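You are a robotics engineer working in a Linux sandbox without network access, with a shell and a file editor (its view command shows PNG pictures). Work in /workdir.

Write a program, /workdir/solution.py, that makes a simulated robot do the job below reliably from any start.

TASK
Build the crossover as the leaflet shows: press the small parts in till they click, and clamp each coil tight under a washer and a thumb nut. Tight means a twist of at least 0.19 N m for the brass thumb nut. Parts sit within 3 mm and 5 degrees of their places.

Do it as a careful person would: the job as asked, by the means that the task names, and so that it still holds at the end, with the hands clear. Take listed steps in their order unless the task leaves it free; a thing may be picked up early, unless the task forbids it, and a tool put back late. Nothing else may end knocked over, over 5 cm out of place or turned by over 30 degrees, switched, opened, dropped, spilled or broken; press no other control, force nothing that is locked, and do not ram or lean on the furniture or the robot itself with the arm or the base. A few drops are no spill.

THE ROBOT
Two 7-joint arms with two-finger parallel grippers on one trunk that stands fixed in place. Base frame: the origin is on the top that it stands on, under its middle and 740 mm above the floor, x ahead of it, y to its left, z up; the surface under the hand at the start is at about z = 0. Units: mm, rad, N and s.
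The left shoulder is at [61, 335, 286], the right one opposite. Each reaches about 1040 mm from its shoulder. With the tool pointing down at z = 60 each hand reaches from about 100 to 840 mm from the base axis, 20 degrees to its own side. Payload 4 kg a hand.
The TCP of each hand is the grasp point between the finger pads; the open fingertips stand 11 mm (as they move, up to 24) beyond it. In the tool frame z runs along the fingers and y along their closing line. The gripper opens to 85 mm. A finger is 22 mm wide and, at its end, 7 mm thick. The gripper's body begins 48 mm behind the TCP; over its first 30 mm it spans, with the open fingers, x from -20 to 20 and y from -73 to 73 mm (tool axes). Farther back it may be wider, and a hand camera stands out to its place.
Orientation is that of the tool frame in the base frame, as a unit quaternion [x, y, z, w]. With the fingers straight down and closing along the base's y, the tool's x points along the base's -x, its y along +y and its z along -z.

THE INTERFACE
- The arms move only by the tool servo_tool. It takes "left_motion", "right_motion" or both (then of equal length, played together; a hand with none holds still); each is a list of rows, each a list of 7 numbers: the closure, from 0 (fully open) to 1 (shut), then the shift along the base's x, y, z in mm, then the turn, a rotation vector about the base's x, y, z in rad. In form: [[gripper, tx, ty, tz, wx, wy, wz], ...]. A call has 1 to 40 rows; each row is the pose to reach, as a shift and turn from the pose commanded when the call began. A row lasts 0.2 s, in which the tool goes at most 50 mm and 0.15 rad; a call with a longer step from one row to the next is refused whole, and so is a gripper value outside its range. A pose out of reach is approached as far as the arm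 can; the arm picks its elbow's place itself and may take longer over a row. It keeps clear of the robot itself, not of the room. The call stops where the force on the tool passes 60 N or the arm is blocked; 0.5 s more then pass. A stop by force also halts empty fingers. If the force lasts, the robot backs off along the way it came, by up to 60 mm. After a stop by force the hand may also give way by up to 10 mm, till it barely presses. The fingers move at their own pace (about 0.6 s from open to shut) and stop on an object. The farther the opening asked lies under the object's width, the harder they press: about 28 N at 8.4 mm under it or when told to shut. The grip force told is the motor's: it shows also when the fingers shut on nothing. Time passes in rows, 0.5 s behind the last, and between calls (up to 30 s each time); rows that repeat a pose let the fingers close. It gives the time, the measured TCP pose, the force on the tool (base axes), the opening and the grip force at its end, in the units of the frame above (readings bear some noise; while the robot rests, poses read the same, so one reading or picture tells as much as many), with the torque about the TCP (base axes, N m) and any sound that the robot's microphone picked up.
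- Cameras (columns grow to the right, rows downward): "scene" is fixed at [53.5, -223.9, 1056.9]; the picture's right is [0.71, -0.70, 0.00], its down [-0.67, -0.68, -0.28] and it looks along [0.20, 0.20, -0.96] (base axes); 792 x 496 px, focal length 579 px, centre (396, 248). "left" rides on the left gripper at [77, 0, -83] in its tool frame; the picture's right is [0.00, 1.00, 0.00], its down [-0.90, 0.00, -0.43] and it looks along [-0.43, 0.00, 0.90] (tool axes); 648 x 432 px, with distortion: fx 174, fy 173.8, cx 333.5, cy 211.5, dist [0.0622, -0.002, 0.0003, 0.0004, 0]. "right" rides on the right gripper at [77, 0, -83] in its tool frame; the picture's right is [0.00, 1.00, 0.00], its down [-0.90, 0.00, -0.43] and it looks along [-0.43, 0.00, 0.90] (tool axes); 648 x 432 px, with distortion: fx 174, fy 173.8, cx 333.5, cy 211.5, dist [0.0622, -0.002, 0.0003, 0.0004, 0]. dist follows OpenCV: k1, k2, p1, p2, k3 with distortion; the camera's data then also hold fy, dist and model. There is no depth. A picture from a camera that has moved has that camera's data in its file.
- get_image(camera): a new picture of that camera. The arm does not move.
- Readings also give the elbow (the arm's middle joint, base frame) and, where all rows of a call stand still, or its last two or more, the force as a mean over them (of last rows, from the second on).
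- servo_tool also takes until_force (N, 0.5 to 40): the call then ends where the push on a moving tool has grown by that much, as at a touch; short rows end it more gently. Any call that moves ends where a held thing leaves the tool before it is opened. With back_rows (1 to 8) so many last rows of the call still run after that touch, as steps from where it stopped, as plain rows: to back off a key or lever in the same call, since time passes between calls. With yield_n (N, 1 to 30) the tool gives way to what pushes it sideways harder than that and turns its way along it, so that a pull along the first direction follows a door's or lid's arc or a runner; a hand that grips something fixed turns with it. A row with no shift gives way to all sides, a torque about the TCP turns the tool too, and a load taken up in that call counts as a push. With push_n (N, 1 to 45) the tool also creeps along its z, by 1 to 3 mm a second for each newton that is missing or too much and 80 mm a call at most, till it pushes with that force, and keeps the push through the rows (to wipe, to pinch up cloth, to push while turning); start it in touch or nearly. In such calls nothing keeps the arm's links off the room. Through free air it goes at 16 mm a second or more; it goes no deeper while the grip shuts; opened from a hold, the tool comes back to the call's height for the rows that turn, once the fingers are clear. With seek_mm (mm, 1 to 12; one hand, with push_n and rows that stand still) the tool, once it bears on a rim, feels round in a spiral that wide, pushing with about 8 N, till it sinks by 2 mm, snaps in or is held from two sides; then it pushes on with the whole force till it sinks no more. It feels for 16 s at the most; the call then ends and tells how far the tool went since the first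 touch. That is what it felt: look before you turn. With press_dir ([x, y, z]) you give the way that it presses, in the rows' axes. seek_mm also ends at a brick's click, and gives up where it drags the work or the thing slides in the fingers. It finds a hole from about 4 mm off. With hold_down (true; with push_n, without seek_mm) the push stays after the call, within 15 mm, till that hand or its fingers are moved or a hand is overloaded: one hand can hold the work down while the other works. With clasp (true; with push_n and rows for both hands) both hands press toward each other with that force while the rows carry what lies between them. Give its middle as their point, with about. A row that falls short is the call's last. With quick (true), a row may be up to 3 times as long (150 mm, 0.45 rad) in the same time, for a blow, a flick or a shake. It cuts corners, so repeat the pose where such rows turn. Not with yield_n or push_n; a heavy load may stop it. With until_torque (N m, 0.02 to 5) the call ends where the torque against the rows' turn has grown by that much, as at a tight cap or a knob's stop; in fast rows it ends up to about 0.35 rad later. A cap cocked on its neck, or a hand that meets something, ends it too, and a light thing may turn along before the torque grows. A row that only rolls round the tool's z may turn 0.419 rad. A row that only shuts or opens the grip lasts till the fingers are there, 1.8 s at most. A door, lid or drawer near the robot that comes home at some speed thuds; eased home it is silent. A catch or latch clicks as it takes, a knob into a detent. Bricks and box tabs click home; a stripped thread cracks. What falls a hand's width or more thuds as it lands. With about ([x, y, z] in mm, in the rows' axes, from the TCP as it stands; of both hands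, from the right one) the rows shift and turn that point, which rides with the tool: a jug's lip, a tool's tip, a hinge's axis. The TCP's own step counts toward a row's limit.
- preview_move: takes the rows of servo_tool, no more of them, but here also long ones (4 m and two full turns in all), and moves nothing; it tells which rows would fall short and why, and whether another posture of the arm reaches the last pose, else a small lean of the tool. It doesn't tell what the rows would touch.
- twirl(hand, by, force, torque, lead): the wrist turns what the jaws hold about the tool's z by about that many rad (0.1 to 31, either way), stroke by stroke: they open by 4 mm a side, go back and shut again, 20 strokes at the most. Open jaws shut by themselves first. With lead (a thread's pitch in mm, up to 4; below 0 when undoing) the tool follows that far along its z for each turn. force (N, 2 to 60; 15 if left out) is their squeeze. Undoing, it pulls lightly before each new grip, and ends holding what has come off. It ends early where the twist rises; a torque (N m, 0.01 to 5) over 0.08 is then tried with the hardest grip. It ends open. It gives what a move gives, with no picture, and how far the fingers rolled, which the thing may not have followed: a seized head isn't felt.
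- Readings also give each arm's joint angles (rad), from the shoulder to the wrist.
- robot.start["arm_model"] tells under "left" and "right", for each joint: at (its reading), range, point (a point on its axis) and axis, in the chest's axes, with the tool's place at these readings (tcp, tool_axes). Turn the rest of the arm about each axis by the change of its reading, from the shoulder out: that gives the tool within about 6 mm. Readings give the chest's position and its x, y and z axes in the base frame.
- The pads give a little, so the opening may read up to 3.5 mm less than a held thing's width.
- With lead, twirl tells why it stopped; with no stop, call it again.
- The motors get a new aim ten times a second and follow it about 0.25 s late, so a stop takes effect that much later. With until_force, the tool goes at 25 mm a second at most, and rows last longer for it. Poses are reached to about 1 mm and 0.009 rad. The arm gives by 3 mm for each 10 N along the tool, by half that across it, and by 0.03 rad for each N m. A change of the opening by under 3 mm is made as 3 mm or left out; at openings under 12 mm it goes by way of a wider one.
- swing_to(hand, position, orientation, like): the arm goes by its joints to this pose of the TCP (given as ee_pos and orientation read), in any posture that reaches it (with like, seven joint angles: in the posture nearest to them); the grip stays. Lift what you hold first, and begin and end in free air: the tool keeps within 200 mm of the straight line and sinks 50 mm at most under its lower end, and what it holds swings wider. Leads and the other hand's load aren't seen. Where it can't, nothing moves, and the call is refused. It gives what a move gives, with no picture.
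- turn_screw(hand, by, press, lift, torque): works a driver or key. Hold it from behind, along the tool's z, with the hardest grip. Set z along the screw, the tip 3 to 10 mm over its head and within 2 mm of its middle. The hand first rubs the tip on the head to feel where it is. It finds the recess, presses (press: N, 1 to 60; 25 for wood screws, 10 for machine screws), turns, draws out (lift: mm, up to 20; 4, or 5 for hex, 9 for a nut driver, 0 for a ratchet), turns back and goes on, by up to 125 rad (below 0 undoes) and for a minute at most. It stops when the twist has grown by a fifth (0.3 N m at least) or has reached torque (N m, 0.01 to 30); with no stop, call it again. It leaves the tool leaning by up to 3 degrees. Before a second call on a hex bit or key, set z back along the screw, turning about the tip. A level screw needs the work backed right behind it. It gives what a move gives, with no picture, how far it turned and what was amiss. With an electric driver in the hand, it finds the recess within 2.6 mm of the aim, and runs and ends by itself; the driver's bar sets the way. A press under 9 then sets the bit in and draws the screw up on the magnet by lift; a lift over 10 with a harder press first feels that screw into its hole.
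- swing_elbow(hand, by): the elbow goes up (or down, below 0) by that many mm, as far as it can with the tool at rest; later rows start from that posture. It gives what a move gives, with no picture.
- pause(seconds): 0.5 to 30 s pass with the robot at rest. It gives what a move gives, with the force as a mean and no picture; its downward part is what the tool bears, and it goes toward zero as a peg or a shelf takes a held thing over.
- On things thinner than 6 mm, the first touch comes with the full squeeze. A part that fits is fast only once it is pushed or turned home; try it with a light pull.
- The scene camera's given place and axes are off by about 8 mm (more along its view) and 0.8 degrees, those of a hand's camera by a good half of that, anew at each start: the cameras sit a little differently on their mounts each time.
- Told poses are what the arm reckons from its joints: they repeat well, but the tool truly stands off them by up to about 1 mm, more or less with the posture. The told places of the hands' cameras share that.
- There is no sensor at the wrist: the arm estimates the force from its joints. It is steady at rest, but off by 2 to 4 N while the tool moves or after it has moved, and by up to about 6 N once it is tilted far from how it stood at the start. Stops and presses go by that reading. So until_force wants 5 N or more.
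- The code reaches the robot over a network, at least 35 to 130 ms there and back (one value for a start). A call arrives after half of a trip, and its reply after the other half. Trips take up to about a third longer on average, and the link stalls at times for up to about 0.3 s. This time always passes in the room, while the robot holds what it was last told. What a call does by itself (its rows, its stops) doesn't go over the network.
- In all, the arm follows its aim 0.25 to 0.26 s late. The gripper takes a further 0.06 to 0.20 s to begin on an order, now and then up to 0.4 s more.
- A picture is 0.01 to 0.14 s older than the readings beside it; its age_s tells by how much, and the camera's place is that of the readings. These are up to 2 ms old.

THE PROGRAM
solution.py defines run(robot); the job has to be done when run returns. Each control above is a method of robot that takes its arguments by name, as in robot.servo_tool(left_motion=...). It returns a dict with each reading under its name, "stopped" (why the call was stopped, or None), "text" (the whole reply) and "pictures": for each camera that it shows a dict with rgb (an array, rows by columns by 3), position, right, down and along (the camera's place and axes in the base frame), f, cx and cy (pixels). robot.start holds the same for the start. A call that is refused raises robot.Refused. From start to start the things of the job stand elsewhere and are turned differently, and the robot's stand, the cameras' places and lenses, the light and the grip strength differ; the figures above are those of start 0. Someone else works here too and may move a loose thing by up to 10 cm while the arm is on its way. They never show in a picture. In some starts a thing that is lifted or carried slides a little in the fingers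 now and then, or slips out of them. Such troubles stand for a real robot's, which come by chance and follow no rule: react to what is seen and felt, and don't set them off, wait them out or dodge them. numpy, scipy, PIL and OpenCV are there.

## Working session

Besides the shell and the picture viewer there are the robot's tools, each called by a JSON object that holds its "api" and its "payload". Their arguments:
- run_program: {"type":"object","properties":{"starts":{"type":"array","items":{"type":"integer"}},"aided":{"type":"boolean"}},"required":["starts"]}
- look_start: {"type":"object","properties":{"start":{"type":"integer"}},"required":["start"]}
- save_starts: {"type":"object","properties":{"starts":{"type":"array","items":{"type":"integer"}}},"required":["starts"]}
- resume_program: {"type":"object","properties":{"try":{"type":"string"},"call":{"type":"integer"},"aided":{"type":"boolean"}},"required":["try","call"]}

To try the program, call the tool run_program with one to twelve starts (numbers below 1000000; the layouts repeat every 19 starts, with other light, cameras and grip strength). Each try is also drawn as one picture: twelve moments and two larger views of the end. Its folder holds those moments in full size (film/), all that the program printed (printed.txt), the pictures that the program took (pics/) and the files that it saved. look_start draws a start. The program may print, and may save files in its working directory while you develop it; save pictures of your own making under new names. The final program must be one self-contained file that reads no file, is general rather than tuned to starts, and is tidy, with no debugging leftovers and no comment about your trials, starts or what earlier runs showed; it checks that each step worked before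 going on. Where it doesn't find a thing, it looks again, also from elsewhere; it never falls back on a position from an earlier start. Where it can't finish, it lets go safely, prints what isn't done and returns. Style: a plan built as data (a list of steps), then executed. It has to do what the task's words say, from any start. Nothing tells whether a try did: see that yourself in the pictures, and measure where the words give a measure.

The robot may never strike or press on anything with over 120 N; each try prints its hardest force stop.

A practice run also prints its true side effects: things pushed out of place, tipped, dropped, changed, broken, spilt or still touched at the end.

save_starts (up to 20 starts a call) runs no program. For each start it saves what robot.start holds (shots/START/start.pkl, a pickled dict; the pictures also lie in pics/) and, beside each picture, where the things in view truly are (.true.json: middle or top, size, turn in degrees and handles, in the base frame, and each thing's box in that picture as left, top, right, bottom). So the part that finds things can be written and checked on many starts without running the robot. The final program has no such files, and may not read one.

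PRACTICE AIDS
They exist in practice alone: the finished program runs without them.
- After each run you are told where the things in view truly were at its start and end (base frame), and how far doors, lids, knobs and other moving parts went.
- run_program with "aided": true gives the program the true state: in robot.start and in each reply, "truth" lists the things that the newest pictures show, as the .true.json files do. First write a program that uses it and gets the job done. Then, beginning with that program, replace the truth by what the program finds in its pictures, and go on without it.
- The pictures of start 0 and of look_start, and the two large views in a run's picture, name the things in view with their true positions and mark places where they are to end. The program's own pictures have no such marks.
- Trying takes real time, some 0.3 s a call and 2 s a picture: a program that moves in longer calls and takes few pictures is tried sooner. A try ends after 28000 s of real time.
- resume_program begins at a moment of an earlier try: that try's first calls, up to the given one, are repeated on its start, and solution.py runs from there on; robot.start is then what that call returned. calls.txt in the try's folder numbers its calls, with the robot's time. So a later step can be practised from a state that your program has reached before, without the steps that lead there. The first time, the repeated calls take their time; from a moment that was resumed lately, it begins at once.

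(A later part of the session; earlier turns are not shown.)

```bash
cd /workdir && ls && wc -l src/* && cat build.sh && cat src/00_head.py src/10_job.py
```

```text
ba.py
build.sh
cam0.py
cams4.pkl
core.py
dev.py
e1.py
ed.py
fake.py
fk.sh
lint.py
mkres.py
mont.py
p15.sh
pics
runs
scams.pkl
shots
solution.py
src
src_bak1
src_bak2
src_bak3
start0
t1.py
t10.py
t11.py
t12.py
t13.py
t14.py
t15.py
t16.py
t17.py
t18.py
t19.py
t2.py
t20.py
t21.py
t22.py
t23.py
t24.py
t25.py
t26.py
t27.py
t28.py
t29.py
t3.py
t30.py
t31.py
t32.py
t33.py
t34.py
t35.py
t36.py
t37.py
t38.py
t39.py
t4.py
t40.py
t41.py
t42.py
t43.py
t44.py
t45.py
t46.py
t47.py
t48.py
t49.py
t5.py
t50.py
t6.py
t7.py
t8.py
t9.py
tr.py
v
x1.py
x2.py
x3.py
x4.py
x5.py
x6.py
x7.py
x8.py
xaid.py
xarm.py
xdrop.py
xexp.py
xf.py
xlib.py
xlog.py
xres.py
xspy.py
xstate.py
xtruth.py
   15 src/00_head.py
   63 src/10_job.py
  200 src/20_geom.py
  117 src/30_arm.py
  194 src/40_vision.py
  179 src/50_hand.py
   67 src/55_world.py
  310 src/57_parts.py
  298 src/60_plan.py
  389 src/70_build.py
 1832 total
#!/bin/bash
# build.sh [extra files...]: solution.py = the sources, then the extras
cd /workdir; cat src/[0-9]*.py > core.py; cat core.py "$@" > solution.py; python3 -c "import ast;ast.parse(open('solution.py').read())"
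"""Builds the loudspeaker crossover that the leaflet shows.

The hand cameras find the board, calibrate themselves on its print and find the loose parts.
Every path is tried on a model of the arm and the bench before it is driven. Units: mm, rad, N.
"""
import functools
import itertools
from collections import Counter, namedtuple

import cv2
import numpy as np
from scipy.optimize import least_squares, linear_sum_assignment
from scipy.spatial.distance import cdist
from scipy.spatial.transform import Rotation

# ---------------------------------------------------------------- the job

# A part's own frame: x along it, z up as it sits on the board, the origin in its body's middle.
# grip is how far the fingertips stay above its underside; pitch is the spacing of its pins.
Kind = namedtuple("Kind", "name shape size colour grip pitch")
BLUE = Kind("blue capacitor", "tube", (30, 16, 16), "blue", 5, 0)
YELLOW = Kind("yellow capacitor", "tube", (38, 20, 20), "yellow", 7, 0)
RED = Kind("red capacitor", "tube", (46, 26, 26), "red", 9, 0)
FUSE = Kind("fuse", "tube", (38, 12, 12), "white", 3, 0)
RESISTOR = Kind("resistor", "block", (48, 13, 13), "white", 1.8, 36)
PLUG = Kind("terminal plug", "block", (27, 15, 18), "green", 1.8, 14)
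LARGE_COIL = Kind("large coil", "disc", (54, 54, 26), "coil", 9, 0)
SMALL_COIL = Kind("small coil", "disc", (42, 42, 20), "coil", 6, 0)
WASHER = Kind("washer", "disc", (28, 28, 8), "white", 1.8, 0)
NUT = Kind("thumb nut", "disc", (26, 26, 15), "brass", 4, 0)
PIN_LENGTH = 8
HOLE_RADIUS = 3.8
NUT_HUB = 6
FUSE_CAP = 8
THREAD_PITCH = 1.0
NUT_TORQUE = 0.3

# The leaflet's steps. A seat is the middle of the fitted part in the board's frame: x to the
# right as the print reads, y away from the reader, z above the bench.
Step = namedtuple("Step", "action kind fitting seat")
PLAN = [
    Step("press_in", BLUE, "3.3 uF", (0, -29, 24)),
    Step("press_in", YELLOW, "6.8 uF", (0, 12, 26)),
    Step("press_in", RED, "15 uF", (0, 58, 29)),
    Step("press_in", RESISTOR, "R1", (-80, -21, 27.5)),
    Step("press_in", RESISTOR, "R2", (82, -12, 27.5)),
    Step("press_in", FUSE, "2 A", (82, -58, 22)),
    Step("press_in", PLUG, "IN", (-80, -64, 30)),
    Step("press_in", PLUG, "OUT", (0, -67, 30)),
    Step("slide_on", LARGE_COIL, "left stud", (-80, 38, 25)),
    Step("slide_on", SMALL_COIL, "right stud", (82, 44, 22)),
    Step("slide_on", WASHER, "left stud", (-80, 38, 42)),
    Step("slide_on", WASHER, "right stud", (82, 44, 36)),
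    Step("screw_on", NUT, "left stud", (-80, 38, 53.5)),
    Step("screw_on", NUT, "right stud", (82, 44, 47.5)),
]

# The board's drawing, and the fixed things of its bench, in the board's frame.
BOARD_TOP = 12
BOARD_HALF = (124.3, 84.3)
PRINTED_RINGS = [(-79.3, 37.45, 28.3), (81.35, 43.5, 22.4)]
FITTING_TOPS = {"3.3 uF": 27, "6.8 uF": 28, "15 uF": 31, "2 A": 27, "R1": 21, "R2": 21, "IN": 21, "OUT": 21,
                "left stud": 53, "right stud": 47}
PLATE = (190, 350, -115, 115, 12)
BENCH_BOXES = [  # x from, x to, y from, y to, top
    (-125, 125, -85, 85, BOARD_TOP),
    (-140, -92, -100, -54, 9), (92, 140, -100, -54, 9),
    (-140, -92, 54, 100, 9), (92, 140, 54, 100, 9),
    PLATE,
    (434, 586, -140, 140, 12), (449, 600, -135, 135, 96),  # the next job's rack and its boards
    (575, 1500, 145, 400, 280), (620, 1500, -130, 145, 40),
    (-720, -540, -100, 400, 60), (-1500, -720, -100, 400, 280),  # the next bench's tray and tools
    (-3000, 3000, 350, 1000, 3000),  # the wall
]
WORK_AREA = (-520, 450, -420, 345)
LEAFLET_PROFILE = [(-96.5, 0), (38, 265), (66, 265), (96.5, 0)]
LEAFLET_HALF = 210
```

```bash
cd /workdir && cat src/20_geom.py src/30_arm.py
```

```text
# ---------------------------------------------------------------- geometry

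UP = np.array([0.0, 0.0, 1.0])
FINGERS_DOWN = np.diag([-1.0, 1.0, -1.0])


def spin(axis, angle):
    """The rotation matrix for a turn about a unit axis."""
    return cv2.Rodrigues(np.multiply(axis, float(angle)))[0]


def frame(position, rotation=np.eye(3)):
    result = np.eye(4)
    result[:3, :3], result[:3, 3] = rotation, position
    return result


def level_frame(x, y, z, yaw):
    return frame((x, y, z), spin(UP, yaw))


def nudge(change):
    """A frame from a shift and a rotation vector."""
    return frame(change[:3], cv2.Rodrigues(np.array(change[3:6], float))[0])


def apply(transform, points):
    return np.asarray(points, float) @ transform[:3, :3].T + transform[:3, 3]


def inverse(transform):
    return np.linalg.inv(transform)


def turn_between(start, end):
    return cv2.Rodrigues(end @ start.T)[0].ravel()


def wrap(angle):
    return (angle + np.pi) % (2 * np.pi) - np.pi


def unit(vector):
    return vector / np.linalg.norm(vector, axis=-1, keepdims=True)


def ramp(values, zero, one):
    return np.clip((values - zero) / (one - zero), 0, 1)


def heading(vector):
    return np.arctan2(vector[1], vector[0])


def level(angle):
    return np.array([np.cos(angle), np.sin(angle), 0.0])


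def tool_frame(pose):
    """A tool pose is [x, y, z, yaw, tilt, roll]; a positive tilt leans the hand to its camera's side."""
    turn = spin(UP, pose[3]) @ spin((1, 0, 0), pose[5]) @ spin((0, -1, 0), pose[4])
    return frame(pose[:3], turn @ FINGERS_DOWN)


def tool_pose(transform):
    yaw, roll, pitch = Rotation.from_matrix(transform[:3, :3] @ FINGERS_DOWN).as_euler("ZXY")
    return np.r_[transform[:3, 3], yaw, -pitch, roll]


def at_height(pose, z):
    return np.r_[pose[:2], z, pose[3:]]


def raised(pose, by):
    return at_height(pose, pose[2] + by)


def backed(pose, by):
    return np.r_[pose[:3] - by * tool_frame(pose)[:3, 2], pose[3:]]


def facing_like(pose, other):
    """The same pose, with its yaw told within half a turn of the other's."""
    return np.r_[pose[:3], other[3] + wrap(pose[3] - other[3]), pose[4:]]


def between(waypoints, step=22.0, turn=0.13):
    """Closely spaced poses along the waypoints, without the first."""
    poses = []
    for start, end in zip(waypoints, waypoints[1:]):
        change = end - start
        count = np.ceil(max(np.linalg.norm(change[:3]) / step, np.linalg.norm(change[3:]) / turn, 1))
        poses += [start + change * f for f in np.arange(1, count + 1) / count]
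    return poses


def grid(*axes):
    return np.array(list(itertools.product(*axes)), float)


def ring(radius, z, count=32):
    angles = np.arange(count) * 2 * np.pi / count
    return np.c_[radius * np.cos(angles), radius * np.sin(angles), np.full(count, z)]


@functools.cache
def body_points(kind):
    """The corners of a part's body, in its own frame."""
    half = np.array(kind.size) / 2
    if kind.shape == "block":
        return grid(*[(-h, h) for h in half])
    if kind.shape == "disc":
        return np.vstack([ring(half[0], z, 48) for z in (-half[2], half[2])])
    return np.vstack([ring(half[1], x, 24) for x in (-half[0], half[0])])[:, ::-1]


@functools.cache
def symmetries(kind):
    """The turns after which a part is the same again."""
    if kind.shape == "disc":
        flips = (0,) if kind == NUT else (0, 2)
        turns = grid(flips, np.arange(16) / 4)
    else:
        turns = grid(range(4) if kind.shape == "tube" else [0], (0, 2))
    return [frame((0, 0, 0), spin(UP, b) @ spin((1, 0, 0), a)) for a, b in turns * np.pi / 2]


def pin_points(kind, out=PIN_LENGTH):
    return grid((-kind.pitch / 2, kind.pitch / 2), [0], [-kind.size[2] / 2 - out])


def outer_points(kind):
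    return np.vstack([body_points(kind), pin_points(kind)]) if kind.pitch else body_points(kind)


# A solid is convex: rows [normal, offset], each at most the distance to it.

def solid_round(points, normals):
    normals = unit(np.asarray(normals, float))
    return np.c_[normals, -(np.asarray(points) @ normals.T).max(axis=0)]


def moved_solid(solid, transform):
    return solid @ inverse(transform)


ALL_ROUND = np.array([n for n in grid(*[(-1, 0, 1)] * 3) if n.any()])


def box_solid(x0, x1, y0, y1, top, bottom=-50):
    return solid_round(grid((x0, x1), (y0, y1), (bottom, top)), ALL_ROUND)


def column_solid(x, y, radius, top):
    points = np.vstack([ring(radius, z) for z in (-50, top)]) + (x, y, 0)
    return solid_round(points, np.vstack([ring(1, 0, 16), ring(1, 1, 8), [UP]]))


class Obstacles:
    """Solids, and the balls of the other arm. A ball is a row [x, y, z, radius]."""
    FAR = 60.0

    def __init__(self, solids, balls=None):
        self.planes, self.balls = np.vstack(solids), balls
        self.counts = np.array([len(solid) for solid in solids])
        self.starts = np.cumsum(self.counts) - self.counts

    def clearance(self, balls):
        """The smallest gap to these balls, up to FAR."""
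        middles, radii, normals = balls[:, :3], balls[:, 3:], self.planes[:, :3]
        low, high = (middles - radii).min(axis=0), (middles + radii).max(axis=0)
        bounds = (normals @ (high + low) - np.abs(normals) @ (high - low)) / 2 + self.planes[:, 3]
        near = np.maximum.reduceat(bounds, self.starts) < self.FAR
        gap = self.FAR
        if near.any():
            planes, counts = self.planes[np.repeat(near, self.counts)], self.counts[near]
            sides = middles @ planes[:, :3].T + planes[:, 3]
            gap = min(gap, (np.maximum.reduceat(sides, np.cumsum(counts) - counts, axis=1) - radii).min())
        if self.balls is not None:
            gap = min(gap, (cdist(middles, self.balls[:, :3]) - radii - self.balls[:, 3]).min())
        return gap

    def in_sight(self, eye, points):
        """For each point, whether no solid stands between it and the eye."""
        if len(points) > 400:
            return np.concatenate([self.in_sight(eye, half) for half in np.array_split(points, 2)])
        start, end = self.planes @ np.r_[eye, 1], points @ self.planes[:, :3].T + self.planes[:, 3]
        share = start / (start - end + 1e-9)
        enters = np.maximum.reduceat(np.where(start > 0, np.where(end < 0, share, 2), 0), self.starts, axis=1)
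        leaves = np.minimum.reduceat(np.where((start <= 0) & (end > 0), share, 1), self.starts, axis=1)
        return (enters >= leaves).all(axis=1)


def with_radius(points, radius):
    return np.c_[points, np.full(len(points), radius)]


def moved_balls(balls, transform):
    return np.c_[apply(transform, balls[:, :3]), balls[:, 3]]

# ---------------------------------------------------------------- the robot's model

FULL_OPENING = 85.0
FINGER_HALF = 11.0
CAMERA_MOUNT = frame((77, 0, -83), spin((0, -1, 0), 0.445) @ spin(UP, np.pi / 2))
SHOULDERS = [column_solid(60, 330, 48, 340), column_solid(60, -330, 48, 340)]
ROBOT_SOLIDS = [column_solid(0, 0, 49, 70), box_solid(-130, 70, -29, 29, 93, 68), column_solid(-25, 0, 22, 1200),
                *SHOULDERS]


def fingertip(opening):
    """How far the fingertips stand beyond the TCP; they swing on a 57 mm link."""
    return np.sqrt(57.1 ** 2 - (opening / 2 - 4.9) ** 2) - 32.8


@functools.cache
def hand_balls(opening):
    """Balls that cover the fingers, the gripper, its camera and the wrist, in the tool frame."""
    tip, half = fingertip(opening), opening / 2
    knuckle, elbow = np.array([0, half + 21, tip - 48]), np.array([0, 50 + 0.25 * half, -64 - 0.5 * half])
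    links = np.linspace(knuckle, elbow, 4)
    finger = np.vstack([
        with_radius(grid(np.linspace(-11, 11, 6), (half, half + 7), (tip, tip - 7)), 0),
        with_radius(grid((-6, 0, 6), [half + 6], (tip - 15, tip - 23, tip - 31)), 6),
        with_radius(grid((-10, 10), [half + 8], [tip - 45]), 10),
        with_radius(np.vstack([links + (x, 0, 0) for x in (-5, 5)]), 11)])
    return np.vstack([
        finger, finger * (1, -1, 1, 1),
        with_radius(grid([0], (-25, 0, 25), [-70]), 23),
        with_radius(grid([0], [0], [-122]), 43),
        with_radius(grid([0], [0], (-160, -200, -240, -280, -310)), 49),
        with_radius(grid([-48], (-12, 12), (-87, -111)), 12),
        with_radius(grid((72, 88), (-11, 11), [-95]), 17),
        with_radius(grid([58], (-26, 0, 26), [-152]), 24)])


class Chain:
    """One arm's joints."""
    UPPER_ARM, FOREARM, WRIST = 421, 314, 309

    def __init__(self, start, hand):
        model = start["arm_model"][hand]
        chest = frame(start["chest position"], np.array(start["chest axes"]).T)
        self.zero = np.array(model["at"])
        self.low, self.high = np.array(model["range"]).T
        self.points = np.c_[apply(chest, model["point"]), np.ones(7)]
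        self.axes = unit(np.array(model["axis"]) @ chest[:3, :3].T)
        self.twists = np.zeros((7, 4, 4))
        self.twists[:, :3, :3] = np.cross(np.eye(3), self.axes[:, None])
        self.twists[:, :3, 3] = np.cross(self.points[:, :3], self.axes)
        self.tool = chest @ frame(model["tcp"], np.array(model["tool_axes"]).T)
        self.shoulder = np.r_[self.points[0, :2], self.points[1, 2]]

    def forward(self, angles):
        """The tool frame, the joints' places and the joints' axes."""
        turns = (angles - self.zero)[:, None, None]
        links = np.eye(4) + np.sin(turns) * self.twists + (1 - np.cos(turns)) * (self.twists @ self.twists)
        links = np.array(list(itertools.accumulate(links, np.matmul)))
        places = (links @ self.points[..., None])[:, :3, 0]
        return links[-1] @ self.tool, places, (links[:, :3, :3] @ self.axes[..., None])[..., 0]

    def allows(self, angles):
        """Whether the joints keep off their limits, and the elbow and the wrist aren't straight."""
        inside = (angles > self.low + 0.06) & (angles < self.high - 0.06)
        return inside.all() and angles[3] > 0.35 and abs(angles[5]) > 0.12

    def reach(self, angles, target):
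        """The angles for a nearby tool frame, with the least joint motion; None if there are none."""
        for _ in range(8):
            tool, places, axes = self.forward(angles)
            miss = np.concatenate([(target[:3, 3] - tool[:3, 3]) / 300, turn_between(tool[:3, :3], target[:3, :3])])
            if np.abs(miss).max() < 0.004:
                return angles if self.allows(angles) else None
            jacobian = np.hstack([np.cross(axes, tool[:3, 3] - places) / 300, axes])
            change = jacobian @ np.linalg.solve(jacobian.T @ jacobian + 1e-5 * np.eye(6), miss)
            if np.abs(change).max() > 0.5:
                return None
            angles = angles + change
        return None

    def rough_postures(self, pose):
        """Nearly the angles for a pose with the elbow on top, the wrist either way round."""
        tool = tool_frame(pose)
        way = tool[:3, 3] - self.WRIST * tool[:3, 2] - self.shoulder
        span, upper, fore = np.linalg.norm(way), self.UPPER_ARM, self.FOREARM
        if not 262 < span < 722:
            return []
        lean = np.arccos(way[2] / span) - np.arccos((upper ** 2 + span ** 2 - fore ** 2) / (2 * upper * span))
        bend = np.arccos((span ** 2 - upper ** 2 - fore ** 2) / (2 * upper * fore))
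        arm = [heading(way) * self.axes[0, 2], lean, 0, bend]
        straight, _, axes = self.forward(np.r_[arm, 0, 0, 0])
        basis = np.array([np.cross(axes[5], axes[4]), axes[5], axes[4]])
        turn = basis @ tool[:3, :3] @ straight[:3, :3].T @ basis.T
        twist, roll = heading(turn[:, 2]), np.arctan2(turn[2, 1], -turn[2, 0]) * np.sign(axes[4] @ axes[6])
        flex = np.arccos(np.clip(turn[2, 2], -1, 1))
        return [np.r_[arm, wrap(twist + flip), flex * np.cos(flip), wrap(roll + flip)] for flip in (0, np.pi)]

    def postures(self, pose):
        found = [self.reach(angles, tool_frame(pose)) for angles in self.rough_postures(pose)
                 if self.allows(angles) and abs(angles[4]) < 2.3]
        return [angles for angles in found if angles is not None]

    def upright(self, like, radius, height):
        """The posture with the fingers down at this radius and height, its first and last joints as given."""
        angles = self.rough_postures(np.r_[self.shoulder[:2] + (radius, 0), height, 0, 0, 0])[0]
        return np.r_[like[0], angles[1:6], like[6]]

    def link_balls(self, places):
        """Balls along the upper arm's outer half and the forearm."""
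        shares = np.linspace(0, 1, 5)[:, None]
        return with_radius(np.vstack([places[a] + shares * (places[b] - places[a]) for a, b in ((2, 3), (3, 5))]), 62)

    def balls(self, angles):
        """Balls that cover the arm and its hand."""
        tool, places, _ = self.forward(angles)
        hand = [[0, 0, -20, 65], [0, 0, -70, 78], [50, 0, -110, 65], *hand_balls(0)[hand_balls(0)[:, 3] > 40]]
        return np.vstack([self.link_balls(places), moved_balls(np.array(hand), tool)])
```

```bash
cd /workdir && cat src/40_vision.py src/50_hand.py
```

```text
# ---------------------------------------------------------------- pictures

# Chroma is log(blue / green) + i log(red / green), less the bench's. Hues: direction from grey, reach, least strength.
GREY = 0.15 - 0.11j
HUES = {"blue": (-0.75, 0.4, 0.15), "green": (-2.43, 0.13, 0.33), "yellow": (3.0, 0.2, 0.27),
        "brass": (2.92, 0.24, 0.22), "orange": (2.38, 0.17, 0.35), "red": (1.66, 0.25, 0.2)}


class View:
    """A hand camera's picture, with the tool frame at which it was taken."""

    def __init__(self, picture, tcp, opening, mount, bench):
        self.rgb = np.ascontiguousarray(picture["rgb"], np.uint8)
        told = Rotation.from_matrix(np.array([picture[k] for k in ("right", "down", "along")]).T)
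        self.tool = frame(tcp, told.as_matrix() @ CAMERA_MOUNT[:3, :3].T)
        self.opening, self.mount, self.bench = opening, mount, bench
        self.focal = np.array([picture["f"], picture.get("fy", picture["f"])])
        self.centre = np.array([picture["cx"], picture["cy"]]) - 0.5
        self.dist = np.array(picture.get("dist", np.zeros(5)), float)

    @property
    def eye(self):
        return (self.tool @ self.mount)[:3, 3]

    def project(self, points):
        local = apply(inverse(self.tool @ self.mount), points)
        depth = np.maximum(local[..., 2], 1e-3)
        x, y = local[..., 0] / depth, local[..., 1] / depth
        k1, k2, p1, p2, k3 = self.dist
        r2 = np.minimum(x * x + y * y, 10)
        gain = 1 + r2 * (k1 + r2 * (k2 + r2 * k3))
        bent = [x * gain + 2 * p1 * x * y + p2 * (r2 + 2 * x * x),
                y * gain + 2 * p2 * x * y + p1 * (r2 + 2 * y * y)]
        return np.clip(np.stack(bent, axis=-1) * self.focal + self.centre, -5000, 5000)

    def sample(self, pixels, image=None):
        """The picture's values at a two-dimensional array of pixels."""
        image = self.rgb if image is None else image
        return cv2.remap(image, pixels.astype(np.float32), None, cv2.INTER_LINEAR).astype(np.float32)

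    def share_of(self, colour, pixels):
        return self.sample(pixels, self.colours[colour]) / 255

    def colours(self):
        """How much each pixel has of each colour, up to 255; the bench's tan serves as the white balance."""
        logs = np.log(self.rgb + np.float32(3))
        light = logs.mean(axis=2)
        logs = cv2.GaussianBlur(logs, (0, 0), 0.6) - np.log(self.bench + 3, dtype=np.float32)
        chroma = logs[..., 2] - logs[..., 1] + 1j * (logs[..., 0] - logs[..., 1])
        strength, hue = np.abs(chroma - GREY), np.angle(chroma - GREY)
        maps = {name: ramp(strength, least, least + 0.15) * ramp(np.abs(wrap(hue - middle)), reach + 0.12, reach)
                for name, (middle, reach, least) in HUES.items()}
        lighter = light - cv2.medianBlur((light * 40).astype(np.uint8), 61) / np.float32(40)
        maps["plain"] = ramp(np.abs(chroma), 0.06, 0.12) * ramp(strength, 0.25, 0.16)
        maps["white"] = maps["plain"] * ramp(lighter, 0.05, 0.25)
        maps["coil"] = np.maximum(maps["orange"], maps["plain"] - maps["white"])
        for name, reach in (("blue", 9), ("yellow", 9), ("red", 9), ("brass", 25)):
            near = cv2.dilate(cv2.blur(maps[name], (3, 3)), np.ones((reach, reach), np.uint8))
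            maps[name] = np.maximum(maps[name], np.minimum(near, maps["white"]))  # glare and lettering
        return {name: (255 * values).round().astype(np.uint8) for name, values in maps.items()}

    def open_mask(self):
        """1 where the hand itself doesn't block the view."""
        mask = np.ones(self.rgb.shape[:2], np.uint8)
        mask[:3] = mask[-3:] = mask[:, :3] = mask[:, -3:] = 0
        tip, half = fingertip(self.opening), self.opening / 2
        pieces = [grid((-22, 22), (-75, 75), (-48, -80))]
        for side in (-1, 1):
            pad = grid((-12, 12), (half - 0.7, half + 8), (tip + 1, tip - 38))
            knuckle = grid((-14, 14), (half + 2, half + 29), (tip - 35, tip - 52))
            links = np.vstack([knuckle, grid((-21, 21), (5, 75), [-60])])
            pieces += [piece * (1, side, 1) for piece in (pad, np.vstack([pad[::2] + (0, 3, 0), knuckle]), links)]
        for piece in pieces:
            hull = cv2.convexHull(self.project(apply(self.tool, piece)).round().astype(np.int32))
            cv2.fillConvexPoly(mask, hull, 0)
        return mask


def plan_points(origin, x_range, y_range, z, step):
    """A level grid of points in a frame, rows along y."""
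    x, y = np.meshgrid(np.arange(*x_range, step), np.arange(*y_range, step))
    return apply(origin, np.dstack([x, y, np.full(x.shape, z)]))


def peak(values):
    """The index of the highest value of each row, between samples too."""
    rows = np.arange(len(values))
    index = np.clip(values.argmax(axis=1), 1, values.shape[1] - 2)
    before, top, after = (values[rows, index + k] for k in (-1, 0, 1))
    return index + np.clip(0.5 * (after - before) / np.maximum(2 * top - before - after, 1e-6), -1, 1)


def find_board(views):
    """The rough frame of the green board, its front toward the robot; None if it isn't seen."""
    step = 4
    points = plan_points(np.eye(4), (-100, 900), (-600, 600), BOARD_TOP, step)
    green = np.zeros(points.shape[:2], np.float32)
    for view in views:
        red, middle, blue = np.moveaxis(view.rgb.astype(np.float32), 2, 0)
        score = np.clip(((middle - np.maximum(red, blue)) / (middle + 20) - 0.04) / 0.1, 0, 1)
        green = np.maximum(green, view.sample(view.project(points), score))
    patch = plan_points(np.eye(4), (-180, 181), (-180, 181), 0, step)
    best = (0.45, None)
    for yaw in np.radians(np.arange(0, 180, 1.5)):
        outside = (np.abs(patch @ spin(UP, yaw))[..., :2] - BOARD_HALF).max(axis=2)
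        inner, rim = outside < 0, (outside >= 0) & (outside < 24)
        score = cv2.filter2D(green, -1, (inner / inner.sum() - rim / rim.sum()).astype(np.float32))
        if score.max() > best[0]:
            middle = points.reshape(-1, 3)[score.argmax()]
            away = middle @ level(yaw + np.pi / 2) > 0
            best = (score.max(), level_frame(*middle[:2], 0, yaw if away else yaw + np.pi))
    return best[1]


def board_lines():
    """Points on the board's white rings and pale rim, with their normals and weights."""
    circle = ring(1, 0, 60)
    points = [circle * radius + (x, y, BOARD_TOP) for x, y, radius in PRINTED_RINGS]
    normals = [circle, circle]
    along = np.linspace(-0.97, 0.97, 30)[:, None]
    for normal in ring(1, 0, 4):
        points.append((normal + along * np.cross(UP, normal)) * (*BOARD_HALF, 0) + BOARD_TOP * UP)
        normals.append(np.tile(normal, (len(along), 1)))
    return np.vstack(points), np.vstack(normals), np.repeat([1.0, 0.5], 120)


def match_lines(view, board):
    """The board's frame in this view alone, by trying shifts and turns round the given one."""
    points = board_lines()[0]
    bright = cv2.morphologyEx(view.rgb.min(axis=2), cv2.MORPH_TOPHAT, np.ones((7, 7), np.uint8)) * view.open_mask
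    response = cv2.GaussianBlur(np.minimum(bright, 60).astype(np.float32), (0, 0), 1.2)
    for span, step in ((20, 2.5), (3, 1)):
        steps, tries = np.arange(-span, span + 0.1, step), []
        for yaw, z in grid(steps[::2] / 300, steps):
            turned, shifts = board @ level_frame(0, 0, 0, yaw), grid(steps, steps, [z])
            score = view.sample(view.project(apply(turned, points) + shifts[:, None]), response).mean(axis=1)
            tries.append((score.max(), frame(shifts[score.argmax()]) @ turned))
        board = max(tries, key=lambda t: t[0])[1]
    return board


def measure_lines(view, board, reach):
    """Where the board's lines lie in the picture: their indices, pixels and pixel normals."""
    points, normals, _ = board_lines()
    pixels = view.project(apply(board, points))
    along = view.project(apply(board, points + 0.2 * np.cross(UP, normals))) - pixels
    along /= np.linalg.norm(along, axis=1, keepdims=True) + 1e-9
    across = along[:, ::-1] * (1, -1)
    offsets = np.arange(-reach - 3, reach + 3.1, 0.25)
    line = pixels[:, None] + across[:, None] * offsets[:, None]
    grey = view.rgb.min(axis=2).astype(np.float32)
    profile = sum(view.sample(line + k * along[:, None], grey) for k in (-1, 0, 1)) / 3
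    profile = cv2.GaussianBlur(profile, (13, 1), 2.0)
    before, middle, after = profile[:, :-24], profile[:, 12:-12], profile[:, 24:]
    index = peak(middle - (before + after) / 2)
    height = (middle - np.maximum(before, after))[np.arange(len(index)), index.round().astype(int)]
    found = pixels + across * (index * 0.25 - reach)[:, None]
    good = (height > 14) & (np.abs(index * 0.25 - reach) < reach - 0.2)
    good &= view.sample(line, view.open_mask).all(axis=1)
    return np.flatnonzero(good), found[good], across[good]


def line_misses(view, board, lines):
    points, _, weights = board_lines()
    index, pixels, across = lines
    return ((view.project(apply(board, points[index])) - pixels) * across).sum(axis=1) * weights[index]


def calibrate(views, board):
    """Fits a camera's mount and the board's frame to its views; None if they don't agree."""
    seen = [match_lines(view, board) for view in views]
    spread = np.array([6, 6, 8, 0.01, 0.01, 0.01, 50, 50, 0.7, 0.2])

    def unpack(x):
        for view in views:
            view.mount = CAMERA_MOUNT @ nudge(x[:6])
        return board @ level_frame(*x[6:])

    def misses(x):
        fitted = unpack(x)
        return np.concatenate([line_misses(view, fitted, found) for view, found in zip(views, lines)])

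    x = np.zeros(10)
    for reach in (3, 2.5, 2):
        lines = [measure_lines(view, guess, reach) for view, guess in zip(views, seen)]
        if sum(len(index) for index, _, _ in lines) < 40 * len(views):
            return None
        for loss in ("soft_l1", "cauchy"):
            x = least_squares(lambda x: np.r_[misses(x), x / spread], x, loss=loss, f_scale=0.5, x_scale=spread).x
        seen = [unpack(x)] * len(views)
    return (views[0].mount, seen[0]) if np.median(np.abs(misses(x))) < 0.45 else None

# ---------------------------------------------------------------- driving a hand

HOVER = 36
SWING_STAGE = np.array([1.2, 1.2, 1.2, 1.2, 1.6, 1.2, 3.2])


class Failure(Exception):
    """The job can't go on."""


class Trouble(Failure):
    """Something didn't work this time; the step may be tried again."""


class Refusal(Trouble):
    """The robot refused a call, and nothing moved."""


class Hand:
    """One arm with its gripper and camera. The rig holds the newest readings."""

    def __init__(self, rig, name):
        self.rig, self.name = rig, name
        self.side = 1 if name == "left" else -1
        self.chain = Chain(rig.readings, name)
        self.aim_opening(self.opening)
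        self.aim = self.tool  # the frame from which the next rows count
        self.mount = CAMERA_MOUNT
        self.bench = None    # the bench's colour as its camera sees it
        self.board = None    # the board's frame as this arm reckons it
        self.part = None     # what it holds
        self.held = None     # that part's frame in the tool frame
        self.origin = None   # and where it was taken from
        self.berth = None    # its posture while the other hand works

    def reading(self, what):
        return self.rig.readings[f"{self.name}_{what}"]

    @property
    def tool(self):
        return frame(self.reading("ee_pos"), Rotation.from_quat(self.reading("orientation")).as_matrix())

    @property
    def pose(self):
        return tool_pose(self.tool)

    @property
    def angles(self):
        return np.array(self.reading("joint angles"))

    @property
    def opening(self):
        return self.reading("grip_width")

    @property
    def other(self):
        return next(hand for hand in self.rig.hands if hand is not self)

    @property
    def parked(self):
        return self.berth is not None and np.linalg.norm(self.tool - self.chain.forward(self.berth)[0]) < 15

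    def give_up_part(self):
        """Notes that the held part is about where the hand had it last, and gives it."""
        part, self.part = self.part, None
        part.place, part.doubted = self.tool @ self.held, True
        return part

    def look(self):
        picture = self.rig.robot.get_image(camera=self.name)["pictures"][self.name]
        return View(picture, self.tool[:3, 3], self.opening, self.mount, self.bench)

    def call(self, control, target=None, **arguments):
        """Calls a control that moves this hand; rows count from its target, or from where it stopped."""
        reply = self.rig.call(control, **arguments)
        self.aim = self.tool if reply["stopped"] or target is None else target
        if self.part and self.opening < min(self.part.kind.size) - 4:
            part = self.give_up_part()
            part.place[2, 3] = 0
            raise Trouble(f"the {part.kind.name} slipped out of the fingers")
        return reply

    def servo(self, poses, **options):
        targets = [tool_frame(pose) for pose in poses]
        rows = [[self.closure, *(target[:3, 3] - self.aim[:3, 3]).tolist(),
                 *turn_between(self.aim[:3, :3], target[:3, :3]).tolist()] for target in targets]
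        return self.call("servo_tool", targets[-1], **{f"{self.name}_motion": rows}, **options)

    def rows_to(self, pose, step):
        start = tool_pose(self.aim)
        poses = between([start, facing_like(pose, start)], step)
        return [poses[first:first + 20] for first in range(0, len(poses), 20)]

    def check(self, reply):
        if reply["stopped"]:
            raise Trouble(f"the {self.name} hand stopped: {reply['stopped']}")

    def go(self, pose, step=22.0):
        """Goes straight to a pose through free air."""
        for _ in range(3):
            for poses in self.rows_to(pose, step):
                self.check(self.servo(poses))
            if np.linalg.norm(self.pose[:3] - pose[:3]) < 1.3:
                return
            self.aim = self.tool
        if np.linalg.norm(self.pose[:3] - pose[:3]) > 4:
            raise Trouble(f"the {self.name} hand fell short")

    def swing(self, angles, tool=None):
        """Goes by the joints to a posture, in stages that keep it on the straight line between the angles."""
        count = 1 + int(np.abs((angles - self.angles) / SWING_STAGE).max())
        stages = np.linspace(self.angles, angles, 1 + count)[1:]
        targets = [self.chain.forward(stage)[0] for stage in stages]
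        targets[-1] = targets[-1] if tool is None else tool
        for stage, target in zip(stages, targets):
            try:
                reply = self.call("swing_to", target, hand=self.name, position=target[:3, 3].tolist(),
                                  orientation=Rotation.from_matrix(target[:3, :3]).as_quat().tolist(),
                                  like=stage.tolist())
            except Refusal:
                for step in np.linspace(self.angles, stage, 7)[1:-1]:
                    self.go(tool_pose(self.chain.forward(step)[0]))
                self.go(tool_pose(target))
            else:
                self.check(reply)

    def drive(self, route, opening=None):
        """Follows a route; an empty hand may take another opening once it has risen."""
        if route.rise[2] > self.pose[2] + 1:
            self.go(route.rise)
        if opening is not None:
            self.set_opening(opening)
        for angles in route.postures[:-1]:
            self.swing(angles)
        self.swing(route.postures[-1], tool_frame(route.above))
        if route.goal[2] < route.above[2] - 1:
            self.go(route.goal)

    def feel_to(self, pose, force=10, step=4.0):
        """Goes down to a nearby pose but stops at a touch, and then doesn't press; tells whether it touched."""
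        if any(self.servo(poses, until_force=force)["stopped"] for poses in self.rows_to(pose, step)):
            return True
        held_up = self.pose[2] > pose[2] + 2
        if held_up:
            self.servo([self.pose])
        return held_up

    def aim_opening(self, opening):
        """Sets the opening that the next rows ask for."""
        self.closure = float(np.clip(1 - opening / FULL_OPENING, 0, 1))

    def set_opening(self, opening):
        self.aim_opening(opening)
        self.servo([tool_pose(self.aim)])

    def grips(self, width):
        """Shuts the fingers, and tells whether they stopped on something of this width."""
        self.set_opening(0)
        return -3.6 < self.opening - width < 1.6

    def rise(self, by=HOVER):
        for poses in self.rows_to(raised(self.pose, by), 12.0):
            self.check(self.servo(poses))


class Rig:
    def __init__(self, robot):
        self.robot, self.readings = robot, robot.start
        self.clicked = False  # whether a part was heard to click since this was last cleared
        self.hands = [Hand(self, name) for name in ("left", "right")]

    def call(self, control, **arguments):
        try:
            self.readings = getattr(self.robot, control)(**arguments)
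        except self.robot.Refused as refusal:
            raise Refusal(f"{control} was refused: {refusal}") from None
        self.clicked |= any(word in str(self.readings.get("heard")) for word in ("snap", "click"))
        return self.readings
```

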